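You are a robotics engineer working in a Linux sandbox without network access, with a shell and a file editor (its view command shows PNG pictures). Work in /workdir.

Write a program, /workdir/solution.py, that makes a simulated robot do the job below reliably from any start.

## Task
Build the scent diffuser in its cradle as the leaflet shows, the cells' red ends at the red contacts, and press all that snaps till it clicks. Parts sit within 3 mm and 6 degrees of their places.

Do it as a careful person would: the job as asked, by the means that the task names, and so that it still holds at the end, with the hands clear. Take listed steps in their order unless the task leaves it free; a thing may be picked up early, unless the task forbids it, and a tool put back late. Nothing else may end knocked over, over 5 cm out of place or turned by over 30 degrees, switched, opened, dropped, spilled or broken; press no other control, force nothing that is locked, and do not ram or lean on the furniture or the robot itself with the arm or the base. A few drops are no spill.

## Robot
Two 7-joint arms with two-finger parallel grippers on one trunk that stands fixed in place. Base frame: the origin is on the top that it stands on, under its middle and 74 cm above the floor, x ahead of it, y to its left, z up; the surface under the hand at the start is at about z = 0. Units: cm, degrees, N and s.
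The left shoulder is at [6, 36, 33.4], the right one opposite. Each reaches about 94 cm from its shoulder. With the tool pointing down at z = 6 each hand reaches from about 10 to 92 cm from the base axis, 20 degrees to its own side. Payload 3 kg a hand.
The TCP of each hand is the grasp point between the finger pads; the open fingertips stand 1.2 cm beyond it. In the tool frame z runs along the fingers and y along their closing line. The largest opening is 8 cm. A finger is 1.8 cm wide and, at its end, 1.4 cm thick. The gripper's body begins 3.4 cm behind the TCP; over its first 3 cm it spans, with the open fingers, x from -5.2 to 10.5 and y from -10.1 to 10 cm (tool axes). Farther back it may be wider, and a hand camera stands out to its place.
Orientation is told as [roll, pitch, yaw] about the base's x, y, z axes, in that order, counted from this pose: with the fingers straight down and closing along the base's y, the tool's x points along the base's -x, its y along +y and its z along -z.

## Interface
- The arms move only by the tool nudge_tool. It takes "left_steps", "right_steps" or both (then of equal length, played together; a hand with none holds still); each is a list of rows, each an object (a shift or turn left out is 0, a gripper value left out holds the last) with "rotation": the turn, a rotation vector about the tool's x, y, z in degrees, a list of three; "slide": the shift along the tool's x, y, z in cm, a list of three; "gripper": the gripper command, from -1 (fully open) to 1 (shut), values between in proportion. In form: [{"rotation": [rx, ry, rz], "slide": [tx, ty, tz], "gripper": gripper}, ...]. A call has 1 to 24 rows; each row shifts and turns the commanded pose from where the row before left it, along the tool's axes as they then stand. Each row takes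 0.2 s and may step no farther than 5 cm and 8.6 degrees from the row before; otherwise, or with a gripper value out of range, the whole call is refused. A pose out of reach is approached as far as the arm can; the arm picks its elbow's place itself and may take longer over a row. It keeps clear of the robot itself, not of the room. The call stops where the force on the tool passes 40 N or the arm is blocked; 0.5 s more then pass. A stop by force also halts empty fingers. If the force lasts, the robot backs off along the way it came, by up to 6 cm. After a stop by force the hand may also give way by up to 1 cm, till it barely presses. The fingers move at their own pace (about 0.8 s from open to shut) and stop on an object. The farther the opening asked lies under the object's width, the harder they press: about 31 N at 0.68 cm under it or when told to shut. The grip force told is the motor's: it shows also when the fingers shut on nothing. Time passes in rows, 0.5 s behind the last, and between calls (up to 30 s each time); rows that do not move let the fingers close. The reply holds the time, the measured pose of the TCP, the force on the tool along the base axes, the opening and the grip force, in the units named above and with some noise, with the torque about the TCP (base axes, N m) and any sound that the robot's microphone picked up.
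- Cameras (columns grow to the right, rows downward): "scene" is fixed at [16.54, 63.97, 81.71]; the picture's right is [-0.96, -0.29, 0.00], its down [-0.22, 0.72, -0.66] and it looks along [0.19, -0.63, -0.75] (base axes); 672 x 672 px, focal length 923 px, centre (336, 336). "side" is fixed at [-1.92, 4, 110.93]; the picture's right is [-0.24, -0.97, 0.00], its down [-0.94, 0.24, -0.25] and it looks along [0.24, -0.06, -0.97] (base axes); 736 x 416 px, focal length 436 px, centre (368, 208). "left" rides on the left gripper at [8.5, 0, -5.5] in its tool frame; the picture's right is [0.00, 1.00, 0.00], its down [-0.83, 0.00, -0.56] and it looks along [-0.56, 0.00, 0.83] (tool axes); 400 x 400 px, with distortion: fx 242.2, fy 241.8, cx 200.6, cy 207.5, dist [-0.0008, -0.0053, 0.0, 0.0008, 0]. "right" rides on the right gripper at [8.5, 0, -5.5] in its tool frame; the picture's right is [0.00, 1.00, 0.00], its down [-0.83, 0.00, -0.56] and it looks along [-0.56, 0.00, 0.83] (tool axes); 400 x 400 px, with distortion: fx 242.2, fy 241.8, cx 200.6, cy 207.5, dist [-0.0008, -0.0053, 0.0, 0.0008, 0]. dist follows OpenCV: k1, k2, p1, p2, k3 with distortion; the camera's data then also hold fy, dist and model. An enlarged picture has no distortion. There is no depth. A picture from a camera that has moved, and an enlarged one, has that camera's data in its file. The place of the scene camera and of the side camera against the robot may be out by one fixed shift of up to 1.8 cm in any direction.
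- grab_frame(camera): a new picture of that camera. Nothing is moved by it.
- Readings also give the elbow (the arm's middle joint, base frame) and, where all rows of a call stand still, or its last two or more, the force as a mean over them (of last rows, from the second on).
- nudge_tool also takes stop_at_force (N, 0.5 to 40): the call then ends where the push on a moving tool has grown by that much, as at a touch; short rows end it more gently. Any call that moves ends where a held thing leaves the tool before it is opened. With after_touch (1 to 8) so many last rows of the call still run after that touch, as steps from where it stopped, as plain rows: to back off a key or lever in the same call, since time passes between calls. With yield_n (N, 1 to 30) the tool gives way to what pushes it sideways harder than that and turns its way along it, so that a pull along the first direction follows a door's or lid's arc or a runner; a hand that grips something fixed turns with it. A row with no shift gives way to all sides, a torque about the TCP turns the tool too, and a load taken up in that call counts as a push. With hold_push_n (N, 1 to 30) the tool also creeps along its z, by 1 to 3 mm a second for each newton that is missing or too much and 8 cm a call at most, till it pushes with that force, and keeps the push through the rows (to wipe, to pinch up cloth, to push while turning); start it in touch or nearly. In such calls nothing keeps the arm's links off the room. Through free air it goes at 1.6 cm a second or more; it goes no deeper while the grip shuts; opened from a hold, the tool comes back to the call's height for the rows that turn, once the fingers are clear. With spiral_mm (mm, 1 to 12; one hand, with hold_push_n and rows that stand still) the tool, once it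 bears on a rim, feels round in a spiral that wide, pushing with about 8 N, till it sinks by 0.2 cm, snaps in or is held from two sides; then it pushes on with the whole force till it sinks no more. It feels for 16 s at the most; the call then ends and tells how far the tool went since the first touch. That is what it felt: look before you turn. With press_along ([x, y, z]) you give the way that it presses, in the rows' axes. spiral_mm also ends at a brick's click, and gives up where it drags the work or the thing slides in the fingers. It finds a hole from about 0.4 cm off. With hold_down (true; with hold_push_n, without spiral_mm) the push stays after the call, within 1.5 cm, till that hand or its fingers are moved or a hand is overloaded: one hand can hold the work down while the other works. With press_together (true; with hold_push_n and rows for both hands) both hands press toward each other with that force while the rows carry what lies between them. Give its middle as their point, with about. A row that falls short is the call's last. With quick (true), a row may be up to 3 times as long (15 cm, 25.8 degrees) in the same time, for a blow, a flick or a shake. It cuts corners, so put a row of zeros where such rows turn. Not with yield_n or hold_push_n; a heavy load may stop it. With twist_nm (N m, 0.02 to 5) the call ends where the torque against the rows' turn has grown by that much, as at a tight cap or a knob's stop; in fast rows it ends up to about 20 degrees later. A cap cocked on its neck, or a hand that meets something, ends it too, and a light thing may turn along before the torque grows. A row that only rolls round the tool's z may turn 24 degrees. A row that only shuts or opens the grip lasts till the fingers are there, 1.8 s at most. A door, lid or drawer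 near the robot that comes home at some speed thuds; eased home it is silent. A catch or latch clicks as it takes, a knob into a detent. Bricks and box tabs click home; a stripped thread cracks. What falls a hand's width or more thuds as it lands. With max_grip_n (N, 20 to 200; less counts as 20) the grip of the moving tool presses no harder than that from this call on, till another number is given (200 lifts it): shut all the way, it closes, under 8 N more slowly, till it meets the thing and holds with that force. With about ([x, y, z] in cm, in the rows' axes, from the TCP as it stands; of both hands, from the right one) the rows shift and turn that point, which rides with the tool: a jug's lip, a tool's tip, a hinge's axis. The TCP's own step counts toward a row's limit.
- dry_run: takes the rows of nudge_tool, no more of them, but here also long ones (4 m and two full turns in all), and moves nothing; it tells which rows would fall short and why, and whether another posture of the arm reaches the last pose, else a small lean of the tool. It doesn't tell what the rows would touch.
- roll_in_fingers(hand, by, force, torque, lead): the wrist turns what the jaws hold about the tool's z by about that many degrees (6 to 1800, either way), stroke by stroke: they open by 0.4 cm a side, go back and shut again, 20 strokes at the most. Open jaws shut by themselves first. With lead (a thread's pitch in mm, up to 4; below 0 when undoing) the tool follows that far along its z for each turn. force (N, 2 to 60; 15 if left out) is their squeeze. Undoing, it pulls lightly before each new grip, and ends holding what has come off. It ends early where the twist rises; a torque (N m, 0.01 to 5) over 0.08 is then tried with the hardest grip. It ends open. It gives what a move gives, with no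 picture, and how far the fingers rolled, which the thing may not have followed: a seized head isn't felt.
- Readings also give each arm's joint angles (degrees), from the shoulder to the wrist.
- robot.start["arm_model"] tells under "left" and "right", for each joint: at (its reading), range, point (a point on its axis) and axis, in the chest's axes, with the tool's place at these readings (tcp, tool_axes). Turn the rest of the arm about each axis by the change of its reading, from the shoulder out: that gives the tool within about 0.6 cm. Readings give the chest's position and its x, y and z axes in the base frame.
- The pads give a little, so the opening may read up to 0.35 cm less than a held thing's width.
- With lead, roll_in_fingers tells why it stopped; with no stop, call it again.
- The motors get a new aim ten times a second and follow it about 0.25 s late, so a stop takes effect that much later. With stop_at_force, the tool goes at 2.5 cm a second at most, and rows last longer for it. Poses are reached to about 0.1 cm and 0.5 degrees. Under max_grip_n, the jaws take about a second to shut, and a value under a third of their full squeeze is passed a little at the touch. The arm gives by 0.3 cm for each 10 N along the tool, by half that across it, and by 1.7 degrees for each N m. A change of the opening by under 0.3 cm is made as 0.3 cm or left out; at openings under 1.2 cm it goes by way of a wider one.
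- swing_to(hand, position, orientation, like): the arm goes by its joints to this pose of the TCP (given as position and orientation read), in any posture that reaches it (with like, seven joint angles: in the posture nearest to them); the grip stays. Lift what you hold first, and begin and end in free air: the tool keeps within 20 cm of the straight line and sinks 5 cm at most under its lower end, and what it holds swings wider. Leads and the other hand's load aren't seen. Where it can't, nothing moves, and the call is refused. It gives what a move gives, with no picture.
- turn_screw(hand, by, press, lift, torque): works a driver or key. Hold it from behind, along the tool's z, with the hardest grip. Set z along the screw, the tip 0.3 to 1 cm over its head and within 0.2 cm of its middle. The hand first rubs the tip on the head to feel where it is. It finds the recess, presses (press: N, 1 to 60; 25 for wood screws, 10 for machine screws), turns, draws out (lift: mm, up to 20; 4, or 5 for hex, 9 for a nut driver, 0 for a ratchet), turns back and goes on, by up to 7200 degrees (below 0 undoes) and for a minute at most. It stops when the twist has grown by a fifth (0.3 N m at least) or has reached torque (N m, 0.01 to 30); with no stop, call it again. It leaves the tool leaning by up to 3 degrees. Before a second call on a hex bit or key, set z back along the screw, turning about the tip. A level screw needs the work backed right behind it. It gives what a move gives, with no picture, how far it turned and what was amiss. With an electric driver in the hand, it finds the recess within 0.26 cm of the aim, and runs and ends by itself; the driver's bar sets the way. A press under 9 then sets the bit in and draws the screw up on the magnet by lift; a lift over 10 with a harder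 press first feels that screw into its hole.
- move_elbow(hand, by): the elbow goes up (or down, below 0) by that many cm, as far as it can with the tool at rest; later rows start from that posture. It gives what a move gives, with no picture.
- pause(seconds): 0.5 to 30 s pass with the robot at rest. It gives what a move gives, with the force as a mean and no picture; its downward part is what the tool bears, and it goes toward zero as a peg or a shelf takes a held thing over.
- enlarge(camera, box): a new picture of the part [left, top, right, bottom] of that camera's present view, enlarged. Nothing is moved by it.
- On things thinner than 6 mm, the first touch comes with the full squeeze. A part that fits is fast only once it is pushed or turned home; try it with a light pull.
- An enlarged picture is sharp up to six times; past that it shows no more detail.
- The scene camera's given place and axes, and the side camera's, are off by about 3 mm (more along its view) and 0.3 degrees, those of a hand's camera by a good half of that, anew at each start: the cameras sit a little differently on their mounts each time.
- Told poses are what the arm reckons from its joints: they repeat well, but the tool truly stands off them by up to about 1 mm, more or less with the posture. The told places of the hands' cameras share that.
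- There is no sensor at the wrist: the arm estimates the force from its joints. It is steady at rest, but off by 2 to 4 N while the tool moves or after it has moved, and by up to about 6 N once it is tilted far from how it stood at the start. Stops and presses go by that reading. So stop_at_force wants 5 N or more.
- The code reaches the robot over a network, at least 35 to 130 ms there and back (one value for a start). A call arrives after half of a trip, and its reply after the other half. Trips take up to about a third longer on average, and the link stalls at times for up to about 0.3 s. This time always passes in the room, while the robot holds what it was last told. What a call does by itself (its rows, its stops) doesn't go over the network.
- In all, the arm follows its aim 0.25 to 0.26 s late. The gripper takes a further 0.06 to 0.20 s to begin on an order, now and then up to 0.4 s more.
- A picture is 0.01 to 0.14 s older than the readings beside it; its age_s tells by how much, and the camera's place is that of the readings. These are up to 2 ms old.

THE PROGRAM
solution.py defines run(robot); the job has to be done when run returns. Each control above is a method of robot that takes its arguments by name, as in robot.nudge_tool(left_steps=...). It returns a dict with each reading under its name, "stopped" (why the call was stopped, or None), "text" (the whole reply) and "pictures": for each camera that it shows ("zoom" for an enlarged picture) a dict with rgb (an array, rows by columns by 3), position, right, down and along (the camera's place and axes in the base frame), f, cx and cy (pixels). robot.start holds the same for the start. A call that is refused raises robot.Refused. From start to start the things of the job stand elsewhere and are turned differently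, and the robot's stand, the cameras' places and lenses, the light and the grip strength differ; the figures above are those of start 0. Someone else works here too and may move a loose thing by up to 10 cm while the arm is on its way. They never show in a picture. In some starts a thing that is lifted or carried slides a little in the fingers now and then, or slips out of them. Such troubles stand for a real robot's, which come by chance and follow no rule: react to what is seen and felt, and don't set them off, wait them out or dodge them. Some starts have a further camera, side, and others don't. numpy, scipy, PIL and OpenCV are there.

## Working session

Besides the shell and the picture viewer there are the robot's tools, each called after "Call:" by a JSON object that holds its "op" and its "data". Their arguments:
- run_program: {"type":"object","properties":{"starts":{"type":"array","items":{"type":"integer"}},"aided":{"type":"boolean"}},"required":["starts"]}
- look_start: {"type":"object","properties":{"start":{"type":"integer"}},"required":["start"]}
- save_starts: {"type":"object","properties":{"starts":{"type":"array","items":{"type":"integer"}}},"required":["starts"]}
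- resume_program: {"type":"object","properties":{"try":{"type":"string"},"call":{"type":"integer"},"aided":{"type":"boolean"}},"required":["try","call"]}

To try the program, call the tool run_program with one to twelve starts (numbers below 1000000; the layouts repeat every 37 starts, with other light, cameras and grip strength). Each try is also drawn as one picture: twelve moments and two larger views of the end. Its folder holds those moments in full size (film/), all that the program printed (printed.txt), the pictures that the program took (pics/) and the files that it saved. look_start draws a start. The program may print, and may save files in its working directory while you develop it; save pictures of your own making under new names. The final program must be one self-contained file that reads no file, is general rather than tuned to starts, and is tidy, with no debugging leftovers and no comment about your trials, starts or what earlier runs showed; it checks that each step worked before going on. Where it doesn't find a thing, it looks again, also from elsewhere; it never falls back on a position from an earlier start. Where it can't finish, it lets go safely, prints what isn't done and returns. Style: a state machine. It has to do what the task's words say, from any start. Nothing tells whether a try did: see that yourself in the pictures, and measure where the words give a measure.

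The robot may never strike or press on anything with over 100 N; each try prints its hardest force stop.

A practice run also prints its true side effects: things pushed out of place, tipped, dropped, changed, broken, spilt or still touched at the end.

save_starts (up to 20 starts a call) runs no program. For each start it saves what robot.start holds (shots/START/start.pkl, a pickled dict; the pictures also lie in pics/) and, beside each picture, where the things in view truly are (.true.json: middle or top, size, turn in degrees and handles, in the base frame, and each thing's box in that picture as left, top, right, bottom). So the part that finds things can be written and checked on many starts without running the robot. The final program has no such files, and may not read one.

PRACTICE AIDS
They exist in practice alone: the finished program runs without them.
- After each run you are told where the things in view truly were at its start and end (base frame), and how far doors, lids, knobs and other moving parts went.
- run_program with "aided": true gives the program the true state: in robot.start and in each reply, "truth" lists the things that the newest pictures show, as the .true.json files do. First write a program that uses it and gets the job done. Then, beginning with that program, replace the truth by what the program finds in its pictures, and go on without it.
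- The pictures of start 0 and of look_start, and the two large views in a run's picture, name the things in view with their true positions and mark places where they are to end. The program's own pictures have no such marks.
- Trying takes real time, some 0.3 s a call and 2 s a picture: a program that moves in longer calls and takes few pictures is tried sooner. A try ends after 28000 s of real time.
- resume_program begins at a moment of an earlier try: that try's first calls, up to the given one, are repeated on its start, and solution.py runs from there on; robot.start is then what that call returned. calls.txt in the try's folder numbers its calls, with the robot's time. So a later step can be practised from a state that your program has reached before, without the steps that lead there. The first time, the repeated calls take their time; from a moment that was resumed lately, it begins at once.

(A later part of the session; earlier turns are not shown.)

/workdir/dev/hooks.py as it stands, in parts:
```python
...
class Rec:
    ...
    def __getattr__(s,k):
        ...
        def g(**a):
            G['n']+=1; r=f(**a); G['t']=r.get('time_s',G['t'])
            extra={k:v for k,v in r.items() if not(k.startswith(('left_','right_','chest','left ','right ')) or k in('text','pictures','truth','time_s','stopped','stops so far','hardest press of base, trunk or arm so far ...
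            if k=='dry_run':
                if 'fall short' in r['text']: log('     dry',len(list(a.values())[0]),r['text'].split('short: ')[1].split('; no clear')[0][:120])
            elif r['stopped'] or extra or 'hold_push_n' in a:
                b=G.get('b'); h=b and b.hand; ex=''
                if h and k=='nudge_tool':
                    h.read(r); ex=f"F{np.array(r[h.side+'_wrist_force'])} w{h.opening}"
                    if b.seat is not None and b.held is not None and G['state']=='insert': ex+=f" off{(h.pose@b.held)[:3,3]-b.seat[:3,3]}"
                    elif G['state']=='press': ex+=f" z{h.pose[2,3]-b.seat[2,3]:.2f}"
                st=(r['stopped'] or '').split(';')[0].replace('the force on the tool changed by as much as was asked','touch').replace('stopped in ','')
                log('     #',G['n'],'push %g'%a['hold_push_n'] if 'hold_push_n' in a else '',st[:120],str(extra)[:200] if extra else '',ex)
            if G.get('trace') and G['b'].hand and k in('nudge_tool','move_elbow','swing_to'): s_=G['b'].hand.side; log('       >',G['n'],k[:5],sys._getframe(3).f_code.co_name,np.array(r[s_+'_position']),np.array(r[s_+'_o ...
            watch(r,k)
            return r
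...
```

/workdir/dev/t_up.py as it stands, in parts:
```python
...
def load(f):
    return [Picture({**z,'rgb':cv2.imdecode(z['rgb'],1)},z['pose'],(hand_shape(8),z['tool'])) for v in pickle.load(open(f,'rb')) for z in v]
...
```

```bash
cd /workdir && grep -h -B8 "passed its limit" runs/0[34]*/log.txt runs/05*/log.txt | grep -E "carry cost|passed" | sed 's/  */ /g; s/(the readings.*stop)//; s/the force on the tool//' | cut -c1-130 | tail -20; awk '/== step 0/{f=1} /== step 1 /{f=0} f' runs/052_start2018/log.txt | sed 's/  */ /g' | cut -c1-165 | grep -v found | sed -n '7,24p;52,70p'; python - <<'EOF'
import json,glob,os
d='runs/050_start2000/'
fs=sorted(glob.glob(d+'pics/*zoom.json'),key=lambda f:int(os.path.basename(f).split('_')[0]))
last=None
for f in fs:
    n=int(os.path.basename(f).split('_')[0])
    if n<960: continue
    j=json.load(open(f)); p=tuple(round(x) for x in j['position'])
    if p!=last and p[2]<32: print(n,p,end=' ')
    last=p
EOF
tail -48 runs/050_start2000/calls.txt | awk '{printf "%s:%s:%s ",$1,$2,substr($4,1,3)}'
```

```text
push [29.57 -5.43 2.13] [ -0.5 -16.2 90.2] F [ 0.1 -0.4 0.3] T [ 0.01 -0.05 -0.03] [ 3.6 35. 51.8 155.1 55.2 -19.7 -98.8] [ 28. -2
 # 5 push 10 row 2 (right hand):  passed its limit at 65 N  F[ 1. 2. -3.4] w5.73
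push [29.52 -5.44 2.05] [ -0.1 -16.2 90. ] F [ 1. 2. -3.4] T [0.08 0.17 0.2 ] [ 3.7 34.9 51.7 155. 55.5 -19.2 -98.9] [ 28. -28. 56
 # 6 push 10 row 3 (right hand):  passed its limit at 84 N  F[0. 0.3 0.1] w5.75
push [29.52 -5.41 2.18] [ -0.3 -16.2 90.2] F [0. 0.3 0.1] T [ 0.02 -0.09 0.06] [ 3.7 34.8 51.8 155.1 55.4 -19.4 -98.7] [ 28. -28. 
 # 7 push 10 row 1 (right hand):  passed its limit at 42 N  F[ 1.6 0.9 -0.1] w5.73
push [29.53 -5.45 2.08] [ -0.4 -16.2 90.2] F [ 1.6 0.9 -0.1] T [ 0.31 -0.01 0.25] [ 3.7 35. 51.7 155. 55.2 -19.7 -98.8] [ 28. -28.
 # 9 row 3 (right hand):  passed its limit at 60 N  F[ 1.5 -0.2 1.9] w5.73
down 4 stopped in row 3 (right hand):  passed its limit at 60 N ; the commanded pose is now the measured one [29.53 -5.36 2.09] F 
 # 17 push 4 row 4 (right hand):  passed its limit at 47 N  F[-1.2 -0.8 -1.4] w5.73
push 4 [29.52 -5.44 2.14] F [-1.2 -0.8 -1.4] T [0.21 0.07 0.07] 5.73 stopped in row 4 (right hand):  passed its limit at 47 N (the
 # 18 push 6 row 4 (right hand):  passed its limit at 81 N  F[ 0.9 -0.8 -2.5] w5.75
push 6 [29.53 -5.41 2.15] F [ 0.9 -0.8 -2.5] T [-0.07 0.02 0.05] 5.75 stopped in row 4 (right hand):  passed its limit at 81 N (th
 # 105 row 8 (right hand):  passed its limit at 40 N  F[-0.2 -0.8 -0.4] w5.69 off[-0.03 -0.01 0.11]
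 # 1712 row 23 (right hand):  passed its limit at 65 N  F[ 0.3 -1.4 -0.6] w8.01
 # 241 row 5 (left hand):  passed its limit at 40 N  F[ 0.5 -0.4 -0.9] w8.0
 carry cost 2.5 seat [-13.2, 12.9, 47.3, 150.9, 21.0, 12.5, -77.6]
 # 837 push 15 row 4 (left hand):  passed its limit at 44 N  {'heard': 'snap'} F[ 0.5 0.6 -1.4] w5.8 off[-0.02 -0.07 -0.07]
 carry cost 3.5 seat [19.0, 2.7, 14.9, 158.4, 21.9, 15.9, -77.0]
 # 596 push 15 row 5 (left hand):  passed its limit at 54 N  {'heard': 'snap'} F[ 2.5 -3.8 -2.5] w5.77 off[-0.04 0.03 0.1 ]
 carry cost 10.1 stage [ 10.5 -80.5 0. ] [-43.3, 13.0, 31.7, 169.7, -3.3, 45.3, 9.4]
 005_fan_set_down_held s0.70 n253 p4 d[ 0.02 0. -0.01 0.1 0.04 -0.06]
 # 85 row 5 (right hand): touch F[-0.4 0.9 1.8] w3.92
 TRUE fan [ 44.52 -18.98 -0.1 ] y160 t0 
 plan chassis left cost 0.5 at [ 26.37 -19.31 1.47] yaw -188 lean 0 final True call 88
 006_chassis_approach_at s0.61 n1415 p4 d[-0.01 -0.02 -0.01 -0.02 -0.05 0.03]
 007_chassis_carry_held s0.63 n1341 p4 d[-0.04 0.02 -0.01 -0.15 -0.05 0.03]
 carry cost 1.9 seat [66.1, 68.8, -2.4, 49.3, 2.4, 62.2, -25.9]
 008_chassis_align_held s0.61 n1343 p4 d[-0.01 0.01 0.02 -0.25 -0.19 -0.05]
 009_chassis_align_work s0.64 n421 p5 d[ 0.11 -0.38 -0.09 0.05 -0.13 0.08]
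 010_chassis_align_held s0.63 n1351 p4 d[0.01 0.03 0.03 0.04 0.1 0.03]
 011_chassis_check_seat s0.60 n1386 p4 d[-0.02 -0.06 0.4 -1.97 -0.05 0.03]
 TRUE chassis [-0.06 -0.01 1.9 ] y-0 t2 
 # 163 push 10 F[1.9 1. 2.9] w0.0 z2.99
 012_chassis_check_seat s0.66 n1362 p4 d[-0. -0.08 0.42 -2.37 -0.14 0.08]
 TRUE chassis [-0.06 -0.01 1.9 ] y-0 t2 
 # 177 push 10 F[1.2 0.9 3.7] w0.0 z2.92
 013_chassis_check_seat s0.67 n1381 p4 d[ 0.02 -0.08 0.42 -2.35 -0.14 0.04]
 ~ slid #586 t732.0 (held 22.0s) insert [-0.56 0.02 -0.12] -> [-0.45 -0.04 0.26] [ 29.5 -36. 2.2] y-90.0 t0 w6.53 tcp[ 29.54 -35.55 2.46]
 027_chassis_check_seat s0.66 n1382 p4 d[-0.05 -0.06 0.07 -0.02 -0.16 0.06]
 TRUE chassis [-0.01 -0.09 1.6 ] y-0 t0 
963 (19, 4, 12) 979 (19, 5, 15) 985 (34, -34, 9) 1003 (30, -34, 5) 1013 (34, 9, 6) 1014 (34, 9, 5) 1025 (45, 9, 13) 1043 (44, 9, 9) 1052 (18, 3, 14) 1064 (18, 3, 13) 1065 (18, 4, 13) 1068 (18, 3, 13) 1070 (18, 4, 13) 1088 (32, -17, 16) 1106 (31, -17, 14) 1114 (32, 3, 22) 1130 (31, 3, 20) 1152 (32, 3, 21) 1162 (34, -13, 15) 1178 (34, -13, 10) 1187 (39, -1, 11) 1212 (40, -9, 20) 1228 (41, -9, 15) 1237 (46, -18, 6) 1251 (47, -32, 12) 1265 (47, -33, 9) 1276 (42, -17, 16) 1319 (47, -32, 10) 1334 (35, -15, 17) 1350 (35, -15, 13) 1359 (27, -10, 26) 1373 (27, -10, 24) 1401 (47, -33, 12) 1419 (46, -33, 9) 1428 (18, -6, 23) 1440 (18, -7, 21) 1475 (18, -6, 25) 1395:1362.8:nud 1396:1364.6:nud 1397:1366.5:nud 1398:1368.9:nud 1399:1370.2:nud 1400:1371.0:nud 1401:1372.2:nud 1402:1373.8:nud 1403:1374.7:nud 1404:1375.5:nud 1405:1376.3:nud 1406:1377.2:nud 1407:1379.2:nud 1408:1381.1:nud 1409:1382.9:nud 1410:1384.8:nud 1411:1386.6:nud 1412:1387.4:nud 1413:1388.7:nud 1414:1389.5:nud 1415:1390.9:nud 1416:1391.1:enl 1417:1391.2:enl 1418:1391.3:enl 1419:1391.5:enl 1420:1394.2:nud 1421:1395.2:nud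 1422:1396.0:nud 1423:1396.9:nud 1424:1397.7:nud 1425:1399.8:nud 1426:1401.6:nud 1427:1403.4:nud 1428:1405.2:nud 1429:1407.1:nud 1430:1407.9:nud 1431:1409.2:nud 1432:1410.0:nud 1433:1411.6:nud 1434:1411.8:enl 1435:1412.0:enl 1436:1412.1:enl 1437:1412.2:enl 1438:1414.2:mov 1439:1414.3:dry 1440:1419.8:nud 1441:1421.0:nud 1442:1422.9:swi 
```

```bash
cd /workdir && ls && wc -l src/*.py && cat build.sh && ls runs | tail -20 && awk 'length>120 {print FILENAME": "FNR}' src/*.py
```

```text
__pycache__
build.sh
dev
old
pics
runs
shots
solution.py
src
start0
tmp
   253 src/a_geometry.py
   171 src/b_shapes.py
   175 src/c_fitting.py
   231 src/d_hand.py
   166 src/e_kit.py
   280 src/f_finding.py
   167 src/g_bench.py
   284 src/h_planning.py
   598 src/i_machine.py
  2325 total
#!/bin/bash
# build.sh final | build.sh [state.pkl [patch.py]]
cd /workdir
if [ "$1" = final ]; then cat src/*.py > solution.py; else
(cat src/*.py; echo "RESUME='${1:+/workdir/$1}'"; cat dev/hooks.py $2) > solution.py; fi
python -m py_compile solution.py && wc -l solution.py
049_start135
049_start153
050_start2000
050_start2003
050_start2006
050_start2009
050_start2012
050_start2015
050_start2018
050_start2021
050_start2024
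050_start2027
050_start2030
050_start2033
051_start2012
051_start2018
052_start2000
052_start2012
052_start2018
052_start2030
src/e_kit.py: 68
src/f_finding.py: 197
```

```bash
cd /workdir && cat src/i_machine.py
```

```text
# ----------------------------------------------------------------------------
# The job as a state machine
# ----------------------------------------------------------------------------

PARKING = (38, 65, 44)   # distance and outward bearing from the shoulder, height
ALOFT = (35, -10, 70)    # the same for an idle arm, while the other works within ELBOW_ROOM of its shoulder
ELBOW_ROOM = 32.0
SURVEYS = [              # rounds of views: distance from the shoulder, height, lean and outward bearings
    (38, 48, 16, (-50, -15, 20, 55)),
    (46, 38, 4, (-65, -35, -5, 25, 55)),
]
PATIENCE = 60            # for one step; a plan uses up 1 of it and a mishap 4
GOOD_FIT = 0.33          # the share of a shape's edges that has to show
LOWEST_WRIST = 14.0      # below this the forearm comes near the table
FREE_AIR = 32.0          # above all that stands on the table
WRIGGLES = [np.array([x, y, z, *tilt, 0]) for x, y in itertools.product((-2.5, 0, 2.5), repeat=2) for z in (0.4, 2.5)
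            for tilt in [(0, 0), (6, 0), (-6, 0), (0, 6), (0, -6)]]
LONG_PARTS = (CHASSIS, COVER)


class Mishap(Exception):
    """Something did not go as expected."""


class NoWay(Mishap):
    """The arm can't work at this tool pose; nothing has changed on the table."""

    def __init__(self, pose, reason="no way to the place"):
        super().__init__(reason)
        self.pose = pose


def expect(fact, otherwise):
    if not fact:
        raise Mishap(otherwise)


class Builder:
    """Each state is a method that does its part, checks it and returns the next state."""

    def __init__(self, robot):
        self.hands = [Hand(robot, side) for side in ("left", "right")]
        self.hand = None          # the hand at work
        self.bench = Bench()
        self.todo = list(LEAFLET)
        self.silent = []          # parts that sit in their seats, but were not heard to click
        self.step = LEAFLET[0]    # the next of the leaflet, or the trial of the sleeve
        self.patience = PATIENCE
        self.presses = 0
        self.pickup = None
        self.held = None          # the pose of the part in the tool frame
        self.destination = None
        self.seat = None          # where the last look showed the seat
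        self.lost = None          # the part as it last left the fingers
        self.early = None         # a part that is moved before its turn
        self.astray = None        # a part that a close look did not find at its place

    def planner(self):
        return Planner(self.bench, self.hands, self.step, self.early)

    def forget_shunned(self):
        for hand in self.hands:
            hand.shunned.clear()

    # Moving about

    @staticmethod
    def parking(hand, place=PARKING):
        distance, bearing, height = place
        return hand.pose_at(distance, bearing * hand.outward, height)

    def idle_hand(self):
        return next(hand for hand in self.hands if hand is not self.hand)

    def put_to_work(self, hand):
        if self.hand not in (None, hand):
            self.park()
        self.hand = hand

    def park(self):
        """Takes the hand at work out of the way, with its arm in an easy posture."""
        hand, place = self.hand, self.parking(self.hand)
        while not self.take_a_way([place]) and hand.pose[2, 3] < FREE_AIR:
            self.work_up_to(hand.pose[2, 3] + 5)
        hand.unwind(place)
        self.idle_hand().unwind(self.parking(self.idle_hand()))

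    def boxes(self):
        boxes = hand_boxes(self.hand.opening)
        if self.held is None:
            return boxes
        load = carry(self.held, self.step.kind.shape.skin)
        return np.array([*boxes, (load.min(0), load.max(0))])

    def swing(self):
        """How far the held part may swing down, if it is held by its end."""
        middle = carry(self.hand.pose @ self.held, self.step.kind.shape.skin).mean(0)
        return 4 * max(0, np.linalg.norm((middle - self.hand.pose[:3, 3])[:2]) - 2)

    def clear_above(self, pose, margin):
        """The lowest pose, from this one up, that has the margin round the hand; else the one with most room."""
        near, poses = self.bench.surroundings([pose[:3, 3]]), [raised(pose, height) for height in range(12)]
        return max(poses, key=lambda pose: min(near.gap(self.boxes(), pose), margin))

    def take_a_way(self, goals, then=()):
        """Goes to the first of the goals that has a clear way, and from which the arm could go on through then."""
        hand, idle, floor = self.hand, self.idle_hand(), 8.5 if self.held is None else CARRYING_HEIGHT + self.swing()
        if any(idle.round_shoulder(pose)[0] < ELBOW_ROOM for pose in then):
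            idle.unwind(self.parking(idle, ALOFT))
        hand.move_elbow(30)
        for goal in goals:
            for legs in itertools.islice(ways(self.bench, hand, goal, self.boxes(), floor), 0, 30, 5):
                if hand.can_follow([hand.pose, *sum(legs, []), *then]):
                    for leg in legs:
                        expect(hand.follow(leg, 4.0 if self.held is None else 3.0), "the hand was stopped on its way")
                    if (apart(hand.pose, goal) < (1.0, 4.0)).all():
                        return True
                    break
        return False

    def travel(self, goals, work):
        """Goes to one of the goals, to work from there at the pose; a barred way may be open from the parking place."""
        for last_try in (False, True):
            parked = apart(self.hand.pose, self.parking(self.hand))[0] < 3
            if self.take_a_way(goals, work):
                return
            if apart(self.hand.pose, self.parking(self.hand))[0] > 3:
                self.park()
            if parked or last_try:
                raise NoWay(work[-1])

    def work_up_to(self, height):
        """Gains height by short steps toward free air, each clear and one that a cramped arm can make."""
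        hand, boxes = self.hand, self.boxes()
        for attempt in range(16):
            if hand.pose[2, 3] > height - 0.5:
                return
            start, near = hand.pose, self.bench.surroundings([hand.pose[:3, 3]])
            free = hand.pose_at(48, hand.round_shoulder(start)[1], 45)[:3, 3]
            margin = min(0.5, near.gap(boxes, start)) - 0.05
            steps = sorted((shifted(start, step) for step in WRIGGLES),
                           key=lambda pose: np.linalg.norm(pose[:3, 3] - free) + 10 * hand.strain(pose))
            clear = (pose for pose in steps if near.gap(boxes, pose) > margin and hand.can_follow([pose]))
            hand.follow([next(clear, start)], 1.0, stop_at_force=10)
            if apart(hand.pose, start)[0] < 0.5:
                hand.move_elbow(8 * (-1) ** attempt)
        raise Mishap("the arm is stuck")

    def lift(self, by, pace=1.5):
        height = self.hand.pose[2, 3] + by
        self.hand.reach(raised(self.hand.pose, by), pace, within=0.3)
        self.work_up_to(height)

    def let_go(self, opening):
        self.hand.open_to(opening)
        if self.held is not None:
            self.lost, self.held = Thing(self.step.kind, self.hand.pose @ self.held), None
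        self.lift(4.0)
        self.hand.open_to(WIDE_OPEN)

    def way_in(self, height):
        """The pose this high over the grip: straight above it, or back along the fingers where that eases the arm."""
        tool, boxes = self.pickup.tool(), hand_boxes(self.pickup.opening())
        near, slant = self.bench.surroundings([tool[:3, 3]], self.pickup.thing), tool[:3, 2] / tool[2, 2]
        eases = self.hand.strain(raised(tool, 5)) > max(0.7, self.hand.strain(shifted(tool, 5 * slant)) + 0.04)
        margin = min(0.5, near.gap(boxes, tool)) - 0.05
        clear = eases and all(near.gap(boxes, shifted(tool, back * slant)) > margin for back in range(1, 7))
        return shifted(tool, height * (slant if clear else UP))

    def tool_over_seat(self, height):
        return raised(self.seat @ inverse(self.held), height)

    def above_seat(self):
        """How far the held part still has to go."""
        return (self.hand.pose @ self.held)[2, 3] - self.seat[2, 3]

    # Looking

    def held_shapes(self):
        """The shapes that the held part may have."""
        if self.step.kind is FILTER:
            return [squashed_filter_shape(self.hand.opening, bulge) for bulge in (1.0, 1.04, 1.08, 1.12, 1.16)]
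        return [self.step.kind.shape]

    def blockers(self, tool):
        """What hides things from the camera of the hand at work, at this tool pose."""
        load = [] if self.held is None else [(self.held_shapes()[-1], tool @ self.held)]
        return [(hand_shape(self.hand.opening), tool), *load]

    def holding(self):
        if self.held is None or self.hand.dropped:
            return False
        return self.hand.opening > (self.step.kind.squashed or self.pickup.grip.width) - 0.6

    def look_at_held(self):
        """Finds the part in the fingers, also where it has slid; tells whether it shows."""
        expect(self.holding(), "the part is gone from the fingers")
        hand, shapes, pose = self.hand, self.held_shapes(), self.hand.pose @ self.held
        pictures = hand.photograph(carry(pose, shapes[-1].skin), 1.0)
        spin = 1.5 if self.step.kind.period else 0.01
        firm = spread((0.1, 0.06, 0.04), (0.5, 0.7, spin), hand.pose[:3, :3])
        loose = spread((0.4, 0.06, 0.4), (0.7, 8, spin), hand.pose[:3, :3])
        fit = best_fit((best_fit(fit_shape(shape, raised(pose, -sag), cov, pictures, [hand.body()]) for shape in shapes)
                        for sag, cov in [(0, firm), (0, loose), (0.8, loose), (1.6, loose)]), lead=0.05)
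        if fit.support > GOOD_FIT:
            self.held = inverse(hand.pose) @ fit.pose
        return fit.support > GOOD_FIT

    def holds_well(self):
        return self.look_at_held() and (apart(self.held @ self.pickup.grip.pose, np.eye(4)) < (0.6, 10)).all()

    def look_at(self, thing):
        """Finds a loose thing exactly."""
        hand, bench = self.hand, self.bench
        blockers = self.blockers(hand.pose) + [other.body() for other in bench.placed() + bench.loose
                                               if other is not thing]
        props = props_under(thing, bench.fixtures)
        pictures = hand.photograph(np.vstack([other.points() for other in [thing, *props]]), 1.2)
        fitter = fit_propped if props else fit_resting
        fit = best_fit((fitter(thing.kind, thing.pose, doubt, pictures, blockers) for doubt in (0.25, 0.7)), lead=0.05)
        if thing.kind.tumbles:
            fit = whichever_way_up(thing.kind, fit, pictures, blockers)
        for prop in props:
            prop.pose = fit_resting(prop.kind, prop.pose, 0.2, pictures, [*blockers, (thing.kind.shape, fit.pose)]).pose
        if fit.support < GOOD_FIT:
            self.astray = thing
            hand.shunned.append(raised(self.pickup.tool(), 1))
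            raise Mishap(f"the {thing.kind.name} is not where it was")
        forward = -UP if lies(fit.pose) else thing.pose[:3, 0]
        thing.pose = min(fit.pose @ thing.kind.twins, key=lambda pose: angle_between(pose[:3, 0], forward))

    def look_at_work(self, doubt):
        """Finds the work round the seat, and from it the seat."""
        hand, bench, assembly = self.hand, self.bench, self.bench.assembly()
        size = np.abs(self.step.kind.shape.skin).max() + 3.5
        points = assembly.skin[np.linalg.norm(assembly.skin - self.step.seat, axis=1) < size]
        pictures = hand.photograph(carry(bench.work, points), 0.2 + 2 * doubt, 3 if size > 10 else 2)
        cov = spread((doubt, doubt, 0.06), (0.12, 0.12, 3 * doubt))
        fit = fit_shape(assembly, bench.work, cov, pictures, self.blockers(hand.pose))
        if fit.support < GOOD_FIT:
            raise NoWay(self.tool_over_seat(0), "the work doesn't show")
        bench.work = flat(*fit.pose[:2, 3], CRADLE_FLOOR, heading(fit.pose[:3, 0]))
        self.seat = frame(carry(fit.pose, self.step.seat), bench.work[:3, :3]) @ self.destination.pose

    def look_at_seat(self):
        """The pose of the part that was let go over its seat."""
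        hand, kind = self.hand, self.step.kind
        pictures = hand.photograph(carry(self.seat, kind.shape.skin), 0.9)
        blockers = [hand.body(), (self.bench.assembly(), self.bench.work)]
        guesses = seat_guesses(self.seat, kind)
        fit = best_fit((fit_shape(kind.shape, *guess, pictures, blockers) for guess in guesses), lead=0.08)
        expect(fit.support > GOOD_FIT, "the part is not on its seat")
        return fit.pose

    def look_round(self, place):
        """Pictures of the place from the three sides that are easiest to reach."""
        views = [(hand, yaw, frame(place + 9 * UP, tool_axes(yaw, lean)))
                 for hand in self.hands for yaw in range(0, 360, 60) for lean in (0, 22)]
        views.sort(key=lambda view: effort(view[0], view[2]) + (view[0] is not self.pickup.hand))
        pictures = {}
        for hand, yaw, view in views[:10]:
            if yaw not in pictures and len(pictures) < 3:
                self.put_to_work(hand)
                view = self.clear_above(view, 1.5)
                with suppress(NoWay):
                    self.travel([view], [view])
                    pictures[yaw] = hand.quarters()
        return sum(pictures.values(), [])

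    def looks_beside(self, over):
        """A long part hides its seat: poses to the side of it, those first that show the work well and lie near."""
        def cost(tool):
            view = Picture(self.hand.lens, tool @ self.hand.mount, None)
            points = visible_edges(self.bench.assembly(), self.bench.work, view.eye, self.blockers(tool))[0]
            shown = view.shows(view.project(points)[0], 10).sum()
            return 100 / (1 + shown) + apart(tool, over)[0] / 15 + self.hand.strain(tool)

        beside = [over @ flat(0, side * by, -1) for side in SIDES for by in (7.5, 10, 13)]
        return sorted((self.clear_above(pose, 1.0) for pose in beside), key=cost)

    # The states: finding and fetching a part

    def prepare(self):
        for hand in self.hands:
            calibrated = hand.calibrate()
            hand.rise(38 - hand.pose[2, 3], 4.0)
            place = hand.round_shoulder(hand.pose)
            place[[0, 2]] = PARKING[0], PARKING[2]
            hand.follow([hand.pose_at(*place)])
            if not calibrated:
                hand.calibrate()
        self.hands[1].swing_high(self.parking(self.hands[1]))
        return self.survey

    def search(self):
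        """Looks closely round the place where a part was expected, and then over the whole table."""
        bench, astray, self.astray = self.bench, self.astray, None
        place = astray.pose[:3, 3]
        finder = Finder(self.look_round(place + 7 * UP), Grid(flat(*(place[:2] - 15)), (30, 30), 0.25))
        others = [thing for thing in bench.placed() + bench.fixtures + bench.loose if thing is not astray]
        near = [thing for thing in finder.find([astray.kind], others) if thing.rating > SURE_RATING]
        bench.missed += [] if near else [astray]
        return self.survey(near)

    def survey(self, seen=()):
        """Looks over the whole table for all that was not just seen, again from elsewhere where a part doesn't show."""
        bench, pictures = self.bench, []
        if self.hand:
            self.park()
        self.hand = None
        kinds = [step.kind for step in self.todo] + ([CRADLE, RACK] if bench.work is None else [])
        known = [] if bench.work is None else bench.placed() + bench.fixtures
        wanted = list((Counter(kinds) - Counter(thing.kind for thing in seen)).elements())
        for distance, height, lean, bearings in SURVEYS:
            for hand in self.hands:
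                for bearing in bearings:
                    hand.swing_high(hand.pose_at(distance, bearing * hand.outward, height, 0, 0, lean, 0))
                    pictures += hand.quarters()
                hand.swing_high(self.parking(hand))
            finder = Finder(pictures, Grid(flat(-10, -105), (95, 195), 0.25), bench.first_room)
            found = [*seen, *finder.find(wanted, [*known, *seen], bench.loose, bench.missed)]
            if sum(thing.rating > SURE_RATING for thing in found) == len(kinds):
                break
        bench.note(found, Room(finder, known + found, self.hands))
        expect(bench.work is not None, "the cradle doesn't show")
        sure = [thing.kind for thing in found if thing.rating > SURE_RATING]
        return self.look_for if self.lost and sure.count(self.lost.kind) < kinds.count(self.lost.kind) else self.plan

    def soon_shut_in(self):
        """A later step and its part, if the growing work would leave no way to take that; else none."""
        bench, kinds = self.bench, [step.kind for step in self.todo]
        if self.patience > PATIENCE / 2 and not any(thing.perched for thing in bench.loose):
            for thing in bench.loose:
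                before = kinds.index(thing.kind)
                if before and apart(thing.pose, bench.work)[0] < 25:
                    step = self.todo[before]
                    now, later = (Planner(bench.after(self.todo[:done]), self.hands, step) for done in (0, before))
                    if not later.can_take(thing) and now.can_take(thing):
                        return step, thing
        return None

    def plan(self):
        if not self.todo:
            return self.finish
        bench, kind = self.bench, self.todo[0].kind
        self.patience -= 1
        expect(self.patience >= 0, "this step has taken too many tries")
        due = TRIAL if kind is SLEEVE and bench.sleeve_needs_trial() else self.todo[0]
        self.step, self.early = self.soon_shut_in() or (due, None)
        expect(bench.all_of(self.step.kind), f"the {self.step.kind.name} doesn't show")
        pickup = self.planner().best_pickup(self.hand)
        if pickup is None:
            self.forget_shunned()
            raise Mishap("no way to take the part")
        self.pickup = pickup
        return self.approach

    def approach(self):
        """Hovers over the part and finds it exactly."""
        self.put_to_work(self.pickup.hand)
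        thing, planned = self.pickup.thing, self.pickup.tool()
        hover = self.way_in(thing.points()[:, 2].max() + FINGERTIP + 3 - planned[2, 3])
        self.travel([self.clear_above(hover, 0.8)], [planned])
        if self.hand.wrist_height(planned) < LOWEST_WRIST:
            self.park()
            raise NoWay(planned)
        if not thing.perched:
            self.look_at(thing)
        return self.grasp if (apart(planned, self.pickup.tool()) < (0.7, 8.0)).all() else self.plan

    def grasp(self):
        hand, pickup, kind = self.hand, self.pickup, self.step.kind
        thing, tool = pickup.thing, pickup.tool()
        above = self.way_in(thing.points()[:, 2].max() + 2.0 - lowest_corners(hand_boxes(0), tool).min())
        hand.open_to(pickup.opening())
        there = hand.reach(above, 0.5, 0.05, stop_at_force=12)
        if there:
            hand.follow([tool], 0.4, stop_at_force=8)
            there = apart(hand.pose, tool)[0] < 0.3 and hand.reach(tool, 1.0)
        if not there:
            self.let_go(pickup.opening())
            raise NoWay(tool, "the fingers didn't get round the part")
        hand.open_to(0, max_grip_n=kind.grip_force)
        hand.rest(1.0 if kind.squashed else 0.5)
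        hand.clicked = hand.dropped = False
        self.held = inverse(hand.pose) @ raised(tool, -pickup.nudge.lift) @ inverse(pickup.grip.pose)
        self.bench.loose = [other for other in self.bench.loose if other is not thing]
        if not (self.holding() and hand.opening < pickup.grip.width + 0.4):
            self.let_go(max(hand.opening, pickup.grip.width) + FINGER_PLAY)
            raise Mishap("the fingers didn't get the part")
        self.seat, self.presses = None, 0
        self.lift(2.0 + thing.perched * self.step.depth, 1.0)
        return self.carry

    def spare_place(self):
        staging = self.planner().staging(self.hand, self.pickup.grip, self.hand.pose[:3, 3])
        return cheapest([staging], Destination(0, self.pickup.origin()))

    def carry(self):
        """Takes the part over its seat; where this grip won't do for that, to a place on the table."""
        hand, step = self.hand, self.step
        self.destination = Destination()
        if self.holds_well():
            self.destination = self.planner().destination(hand, self.pickup.grip, hand.pose[:3, 3])
        if not np.isfinite(self.destination.cost):
            self.destination = self.spare_place()
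        if not self.destination.seat:
            return self.set_down
        self.seat = self.bench.seat(step) @ self.destination.pose
        over = self.tool_over_seat(step.depth + 2.0)
        goals = self.looks_beside(over) if step.kind in LONG_PARTS else [over]
        self.travel(goals, [over, self.tool_over_seat(step.let_go)])
        return self.try_on if step is TRIAL else self.align

    def set_down(self):
        """Stands the part on the table, to take it anew."""
        hand, kind, place, self.seat = self.hand, self.step.kind, self.destination.pose, None
        self.travel([raised(place @ inverse(self.held), 2.5)], [place @ inverse(self.held)])
        seen = self.look_at_held()
        if seen:
            expect(hand.reach(raised(place @ inverse(self.held), 0.5), within=0.05), "the hand didn't get to the place")
        hand.follow([raised(place @ inverse(self.held), -0.15)], 0.15, stop_at_force=6)
        self.bench.loose.append(Thing(kind, levelled(kind, place) if kind.tumbles else place))
        self.let_go(self.pickup.grip.width + 2)
        return self.plan if seen else self.survey

    # The states: putting it in

    def resting_height(self, aside):
        """How high over its seat the held cap stays under a light push, this far to the side of it."""
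        hand = self.hand
        over, down = (self.tool_over_seat(height) @ flat(y=aside) for height in (self.step.depth + 0.3, -0.3))
        expect(hand.reach(over), "the hand didn't get over the sleeve")
        hand.follow([down], 0.05, stop_at_force=5)
        hand.push(4)
        height = self.above_seat()
        hand.rise(self.step.depth + 0.3 - height, 0.5)
        return height

    def try_on(self):
        """Feels whether the cap meets a catch in the sleeve's upper end; the rim serves as the gauge."""
        bench, sleeve = self.bench, self.bench.all_of(SLEEVE)[0]
        expect(self.holds_well(), "the part has slid in the fingers")
        self.look_at(sleeve)
        self.seat = frame(carry(sleeve.pose, TRIAL.seat), self.seat[:3, :3])
        rim = max(self.resting_height(side * 0.6) for side in SIDES)
        height = min(self.resting_height(0) for _ in range(2)) - rim + PLUG_LENGTH
        expect(abs(height) < 0.3, "the cap doesn't go into the sleeve")
        bench.note_trial(height)
        self.hand.rise(2.0)
        return self.put_back

    def put_back(self):
        self.destination = self.spare_place() if self.pickup.thing.perched else Destination(0, self.pickup.origin())
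        return self.set_down()

    def align(self):
        hand, step = self.hand, self.step
        expect(self.holds_well(), "the part has slid in the fingers")
        self.look_at_work(0.25 if step.kind is CHASSIS else 0.12)
        if step.kind in LONG_PARTS:
            expect(hand.follow([self.tool_over_seat(self.above_seat())], 2.0), "the hand was stopped over the work")
        expect(hand.reach(self.tool_over_seat(step.depth + 0.4)), "the hand didn't get over the seat")
        expect(self.holds_well(), "the part has slid in the fingers")
        if step.kind not in LONG_PARTS:
            self.look_at_work(0.05)
        expect(hand.reach(self.tool_over_seat(step.depth + 0.25)), "the hand didn't get over the seat")
        return self.insert

    def insert(self):
        """Lowers the part into its seat, feels for the way where it catches, and pushes it home."""
        hand, step = self.hand, self.step
        if step.kind is FILTER or step.let_go:
            hand.follow([self.tool_over_seat(step.let_go)], 0.15, stop_at_force=8)
        else:
            hand.follow([self.tool_over_seat(-0.15)], 0.15, stop_at_force=8)
            expect(hand.clicked or self.holding(), "the part is gone from the fingers")
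            for force, options in [(8, {}), (12, {"spiral_mm": 2}), (18 if step.snaps else 12, {})]:
                if not hand.clicked and self.above_seat() > step.proud:
                    hand.push(force, **options)
            expect(hand.clicked or self.above_seat() < step.proud, "the part doesn't go in")
            for force in step.pushes:
                if not hand.clicked:
                    hand.push(force)
        self.let_go(self.pickup.grip.width + FINGER_PLAY)
        return self.press if step.snaps and not hand.clicked else self.check

    def press(self):
        """Presses the part with the fingertips, harder and harder, till it clicks."""
        hand, step = self.hand, self.step
        top = step.kind.height if step.kind is not COVER else COVER_TOP
        axes = (self.seat @ self.pickup.grip.pose)[:3, :3]
        tip = np.array([0.78 * np.clip(-10 * axes[2, 0], -1, 1), 0, FINGERTIP])
        touch = frame(self.seat[:3, 3] + (top + step.let_go / 2) * UP, axes) @ frame(-tip)
        self.presses += 1
        hand.open_to(step.straddle)
        expect(hand.reach(raised(touch, 2.0)), "the hand didn't get over the part")
        hand.follow([touch], 0.3, stop_at_force=8)
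        for force in (10, 18, 24, 30) if step.snaps else (10,):
            if not hand.clicked:
                hand.push(force)
        self.let_go(step.straddle)
        return self.check

    def look_for(self):
        """A part that has left the fingers and isn't on the table may lie on the work: looks there from three sides."""
        bench, lost, self.lost = self.bench, self.lost, None
        others = bench.placed() + bench.fixtures + [thing for thing in bench.loose if thing.kind is not lost.kind]
        poses = list(perches(lost, others))
        poses += [] if self.seat is None else [pose for pose, _ in seat_guesses(self.seat, lost.kind)]
        if not poses:
            return self.plan
        pictures = self.look_round(np.median(poses, axis=0)[:3, 3])
        expect(pictures, "no way to look at the work")
        fit = fit_perched(lost.kind, poses, pictures, [thing.body() for thing in others])
        if fit.support < GOOD_FIT:
            return self.plan
        self.lost = Thing(lost.kind, fit.pose, perched=True)
        if self.presses < 2 and self.step is not TRIAL and self.seat is not None and self.lost.is_near(self.seat):
            over = raised(self.seat @ self.pickup.grip.pose, self.step.depth + 4)
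            self.put_to_work(self.pickup.hand)
            self.travel([over], [over])
            return self.check
        bench.loose.append(self.lost)
        return self.plan

    def check(self):
        """A click tells that the part is home. Without one it is looked at, and pressed again or put in anew."""
        hand, step, bench = self.hand, self.step, self.bench
        if not hand.clicked:
            pose = self.look_at_seat()
            seated = pose[2, 3] - self.seat[2, 3] < 0.35 and angle_between(pose[:3, 2], UP) < 6
            if (step.snaps or not seated) and self.presses < 2:
                return self.press
            expect(seated, "the part doesn't sit right")
            self.silent += [step.kind.name] * step.snaps
        bench.built.append(Thing(step.kind, flat(*step.seat) @ self.destination.pose))
        self.todo.pop(0)
        self.patience, self.lost = PATIENCE, None
        self.forget_shunned()
        return self.plan

    # The states: mishaps and the end

    def after(self, mishap):
        """The state that deals with the mishap."""
        self.patience -= 1 if isinstance(mishap, NoWay) else 4
        if self.patience < 0:
            return self.give_up
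        if isinstance(mishap, NoWay):
            self.hand.shunned.append(mishap.pose)
            return self.plan if self.held is None else self.carry
        return self.survey if self.hand is None else self.recover

    def recover(self):
        hand = self.hand
        hand.rest()
        if self.holding():
            hand.follow([self.clear_above(hand.pose, 1.5)], 1.0)
            if self.step is not TRIAL:
                return self.carry
            self.put_back()
        else:
            self.let_go(hand.opening if self.held is None else max(hand.opening, self.pickup.grip.width) + FINGER_PLAY)
        return self.search if self.astray else self.survey

    def give_up(self):
        """Puts down what the hand holds: on a free place, else straight below."""
        with suppress(Exception):
            if self.holding():
                self.destination = self.spare_place()
                self.set_down()
        with suppress(Exception):
            if self.held is not None:
                self.hand.follow([raised(self.hand.pose, -(self.hand.pose @ self.held)[2, 3])], 0.3, stop_at_force=6)
                self.let_go(self.pickup.grip.width + FINGER_PLAY)
        return self.finish

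    def finish(self):
        with suppress(Exception):
            if self.hand:
                self.park()
        if self.silent:
            print("Pressed hard, but not heard to click: " + ", ".join(self.silent))
        left = ", ".join(step.kind.name for step in self.todo)
        print(f"Not done: {left}" if left else "The diffuser is built.")


def run(robot):
    builder = Builder(robot)
    state = builder.prepare
    while state:
        try:
            state = state()
        except Exception as mishap:
            print(f"{builder.step.kind.name}, {state.__name__}: {mishap}")
            state = builder.after(mishap)
```

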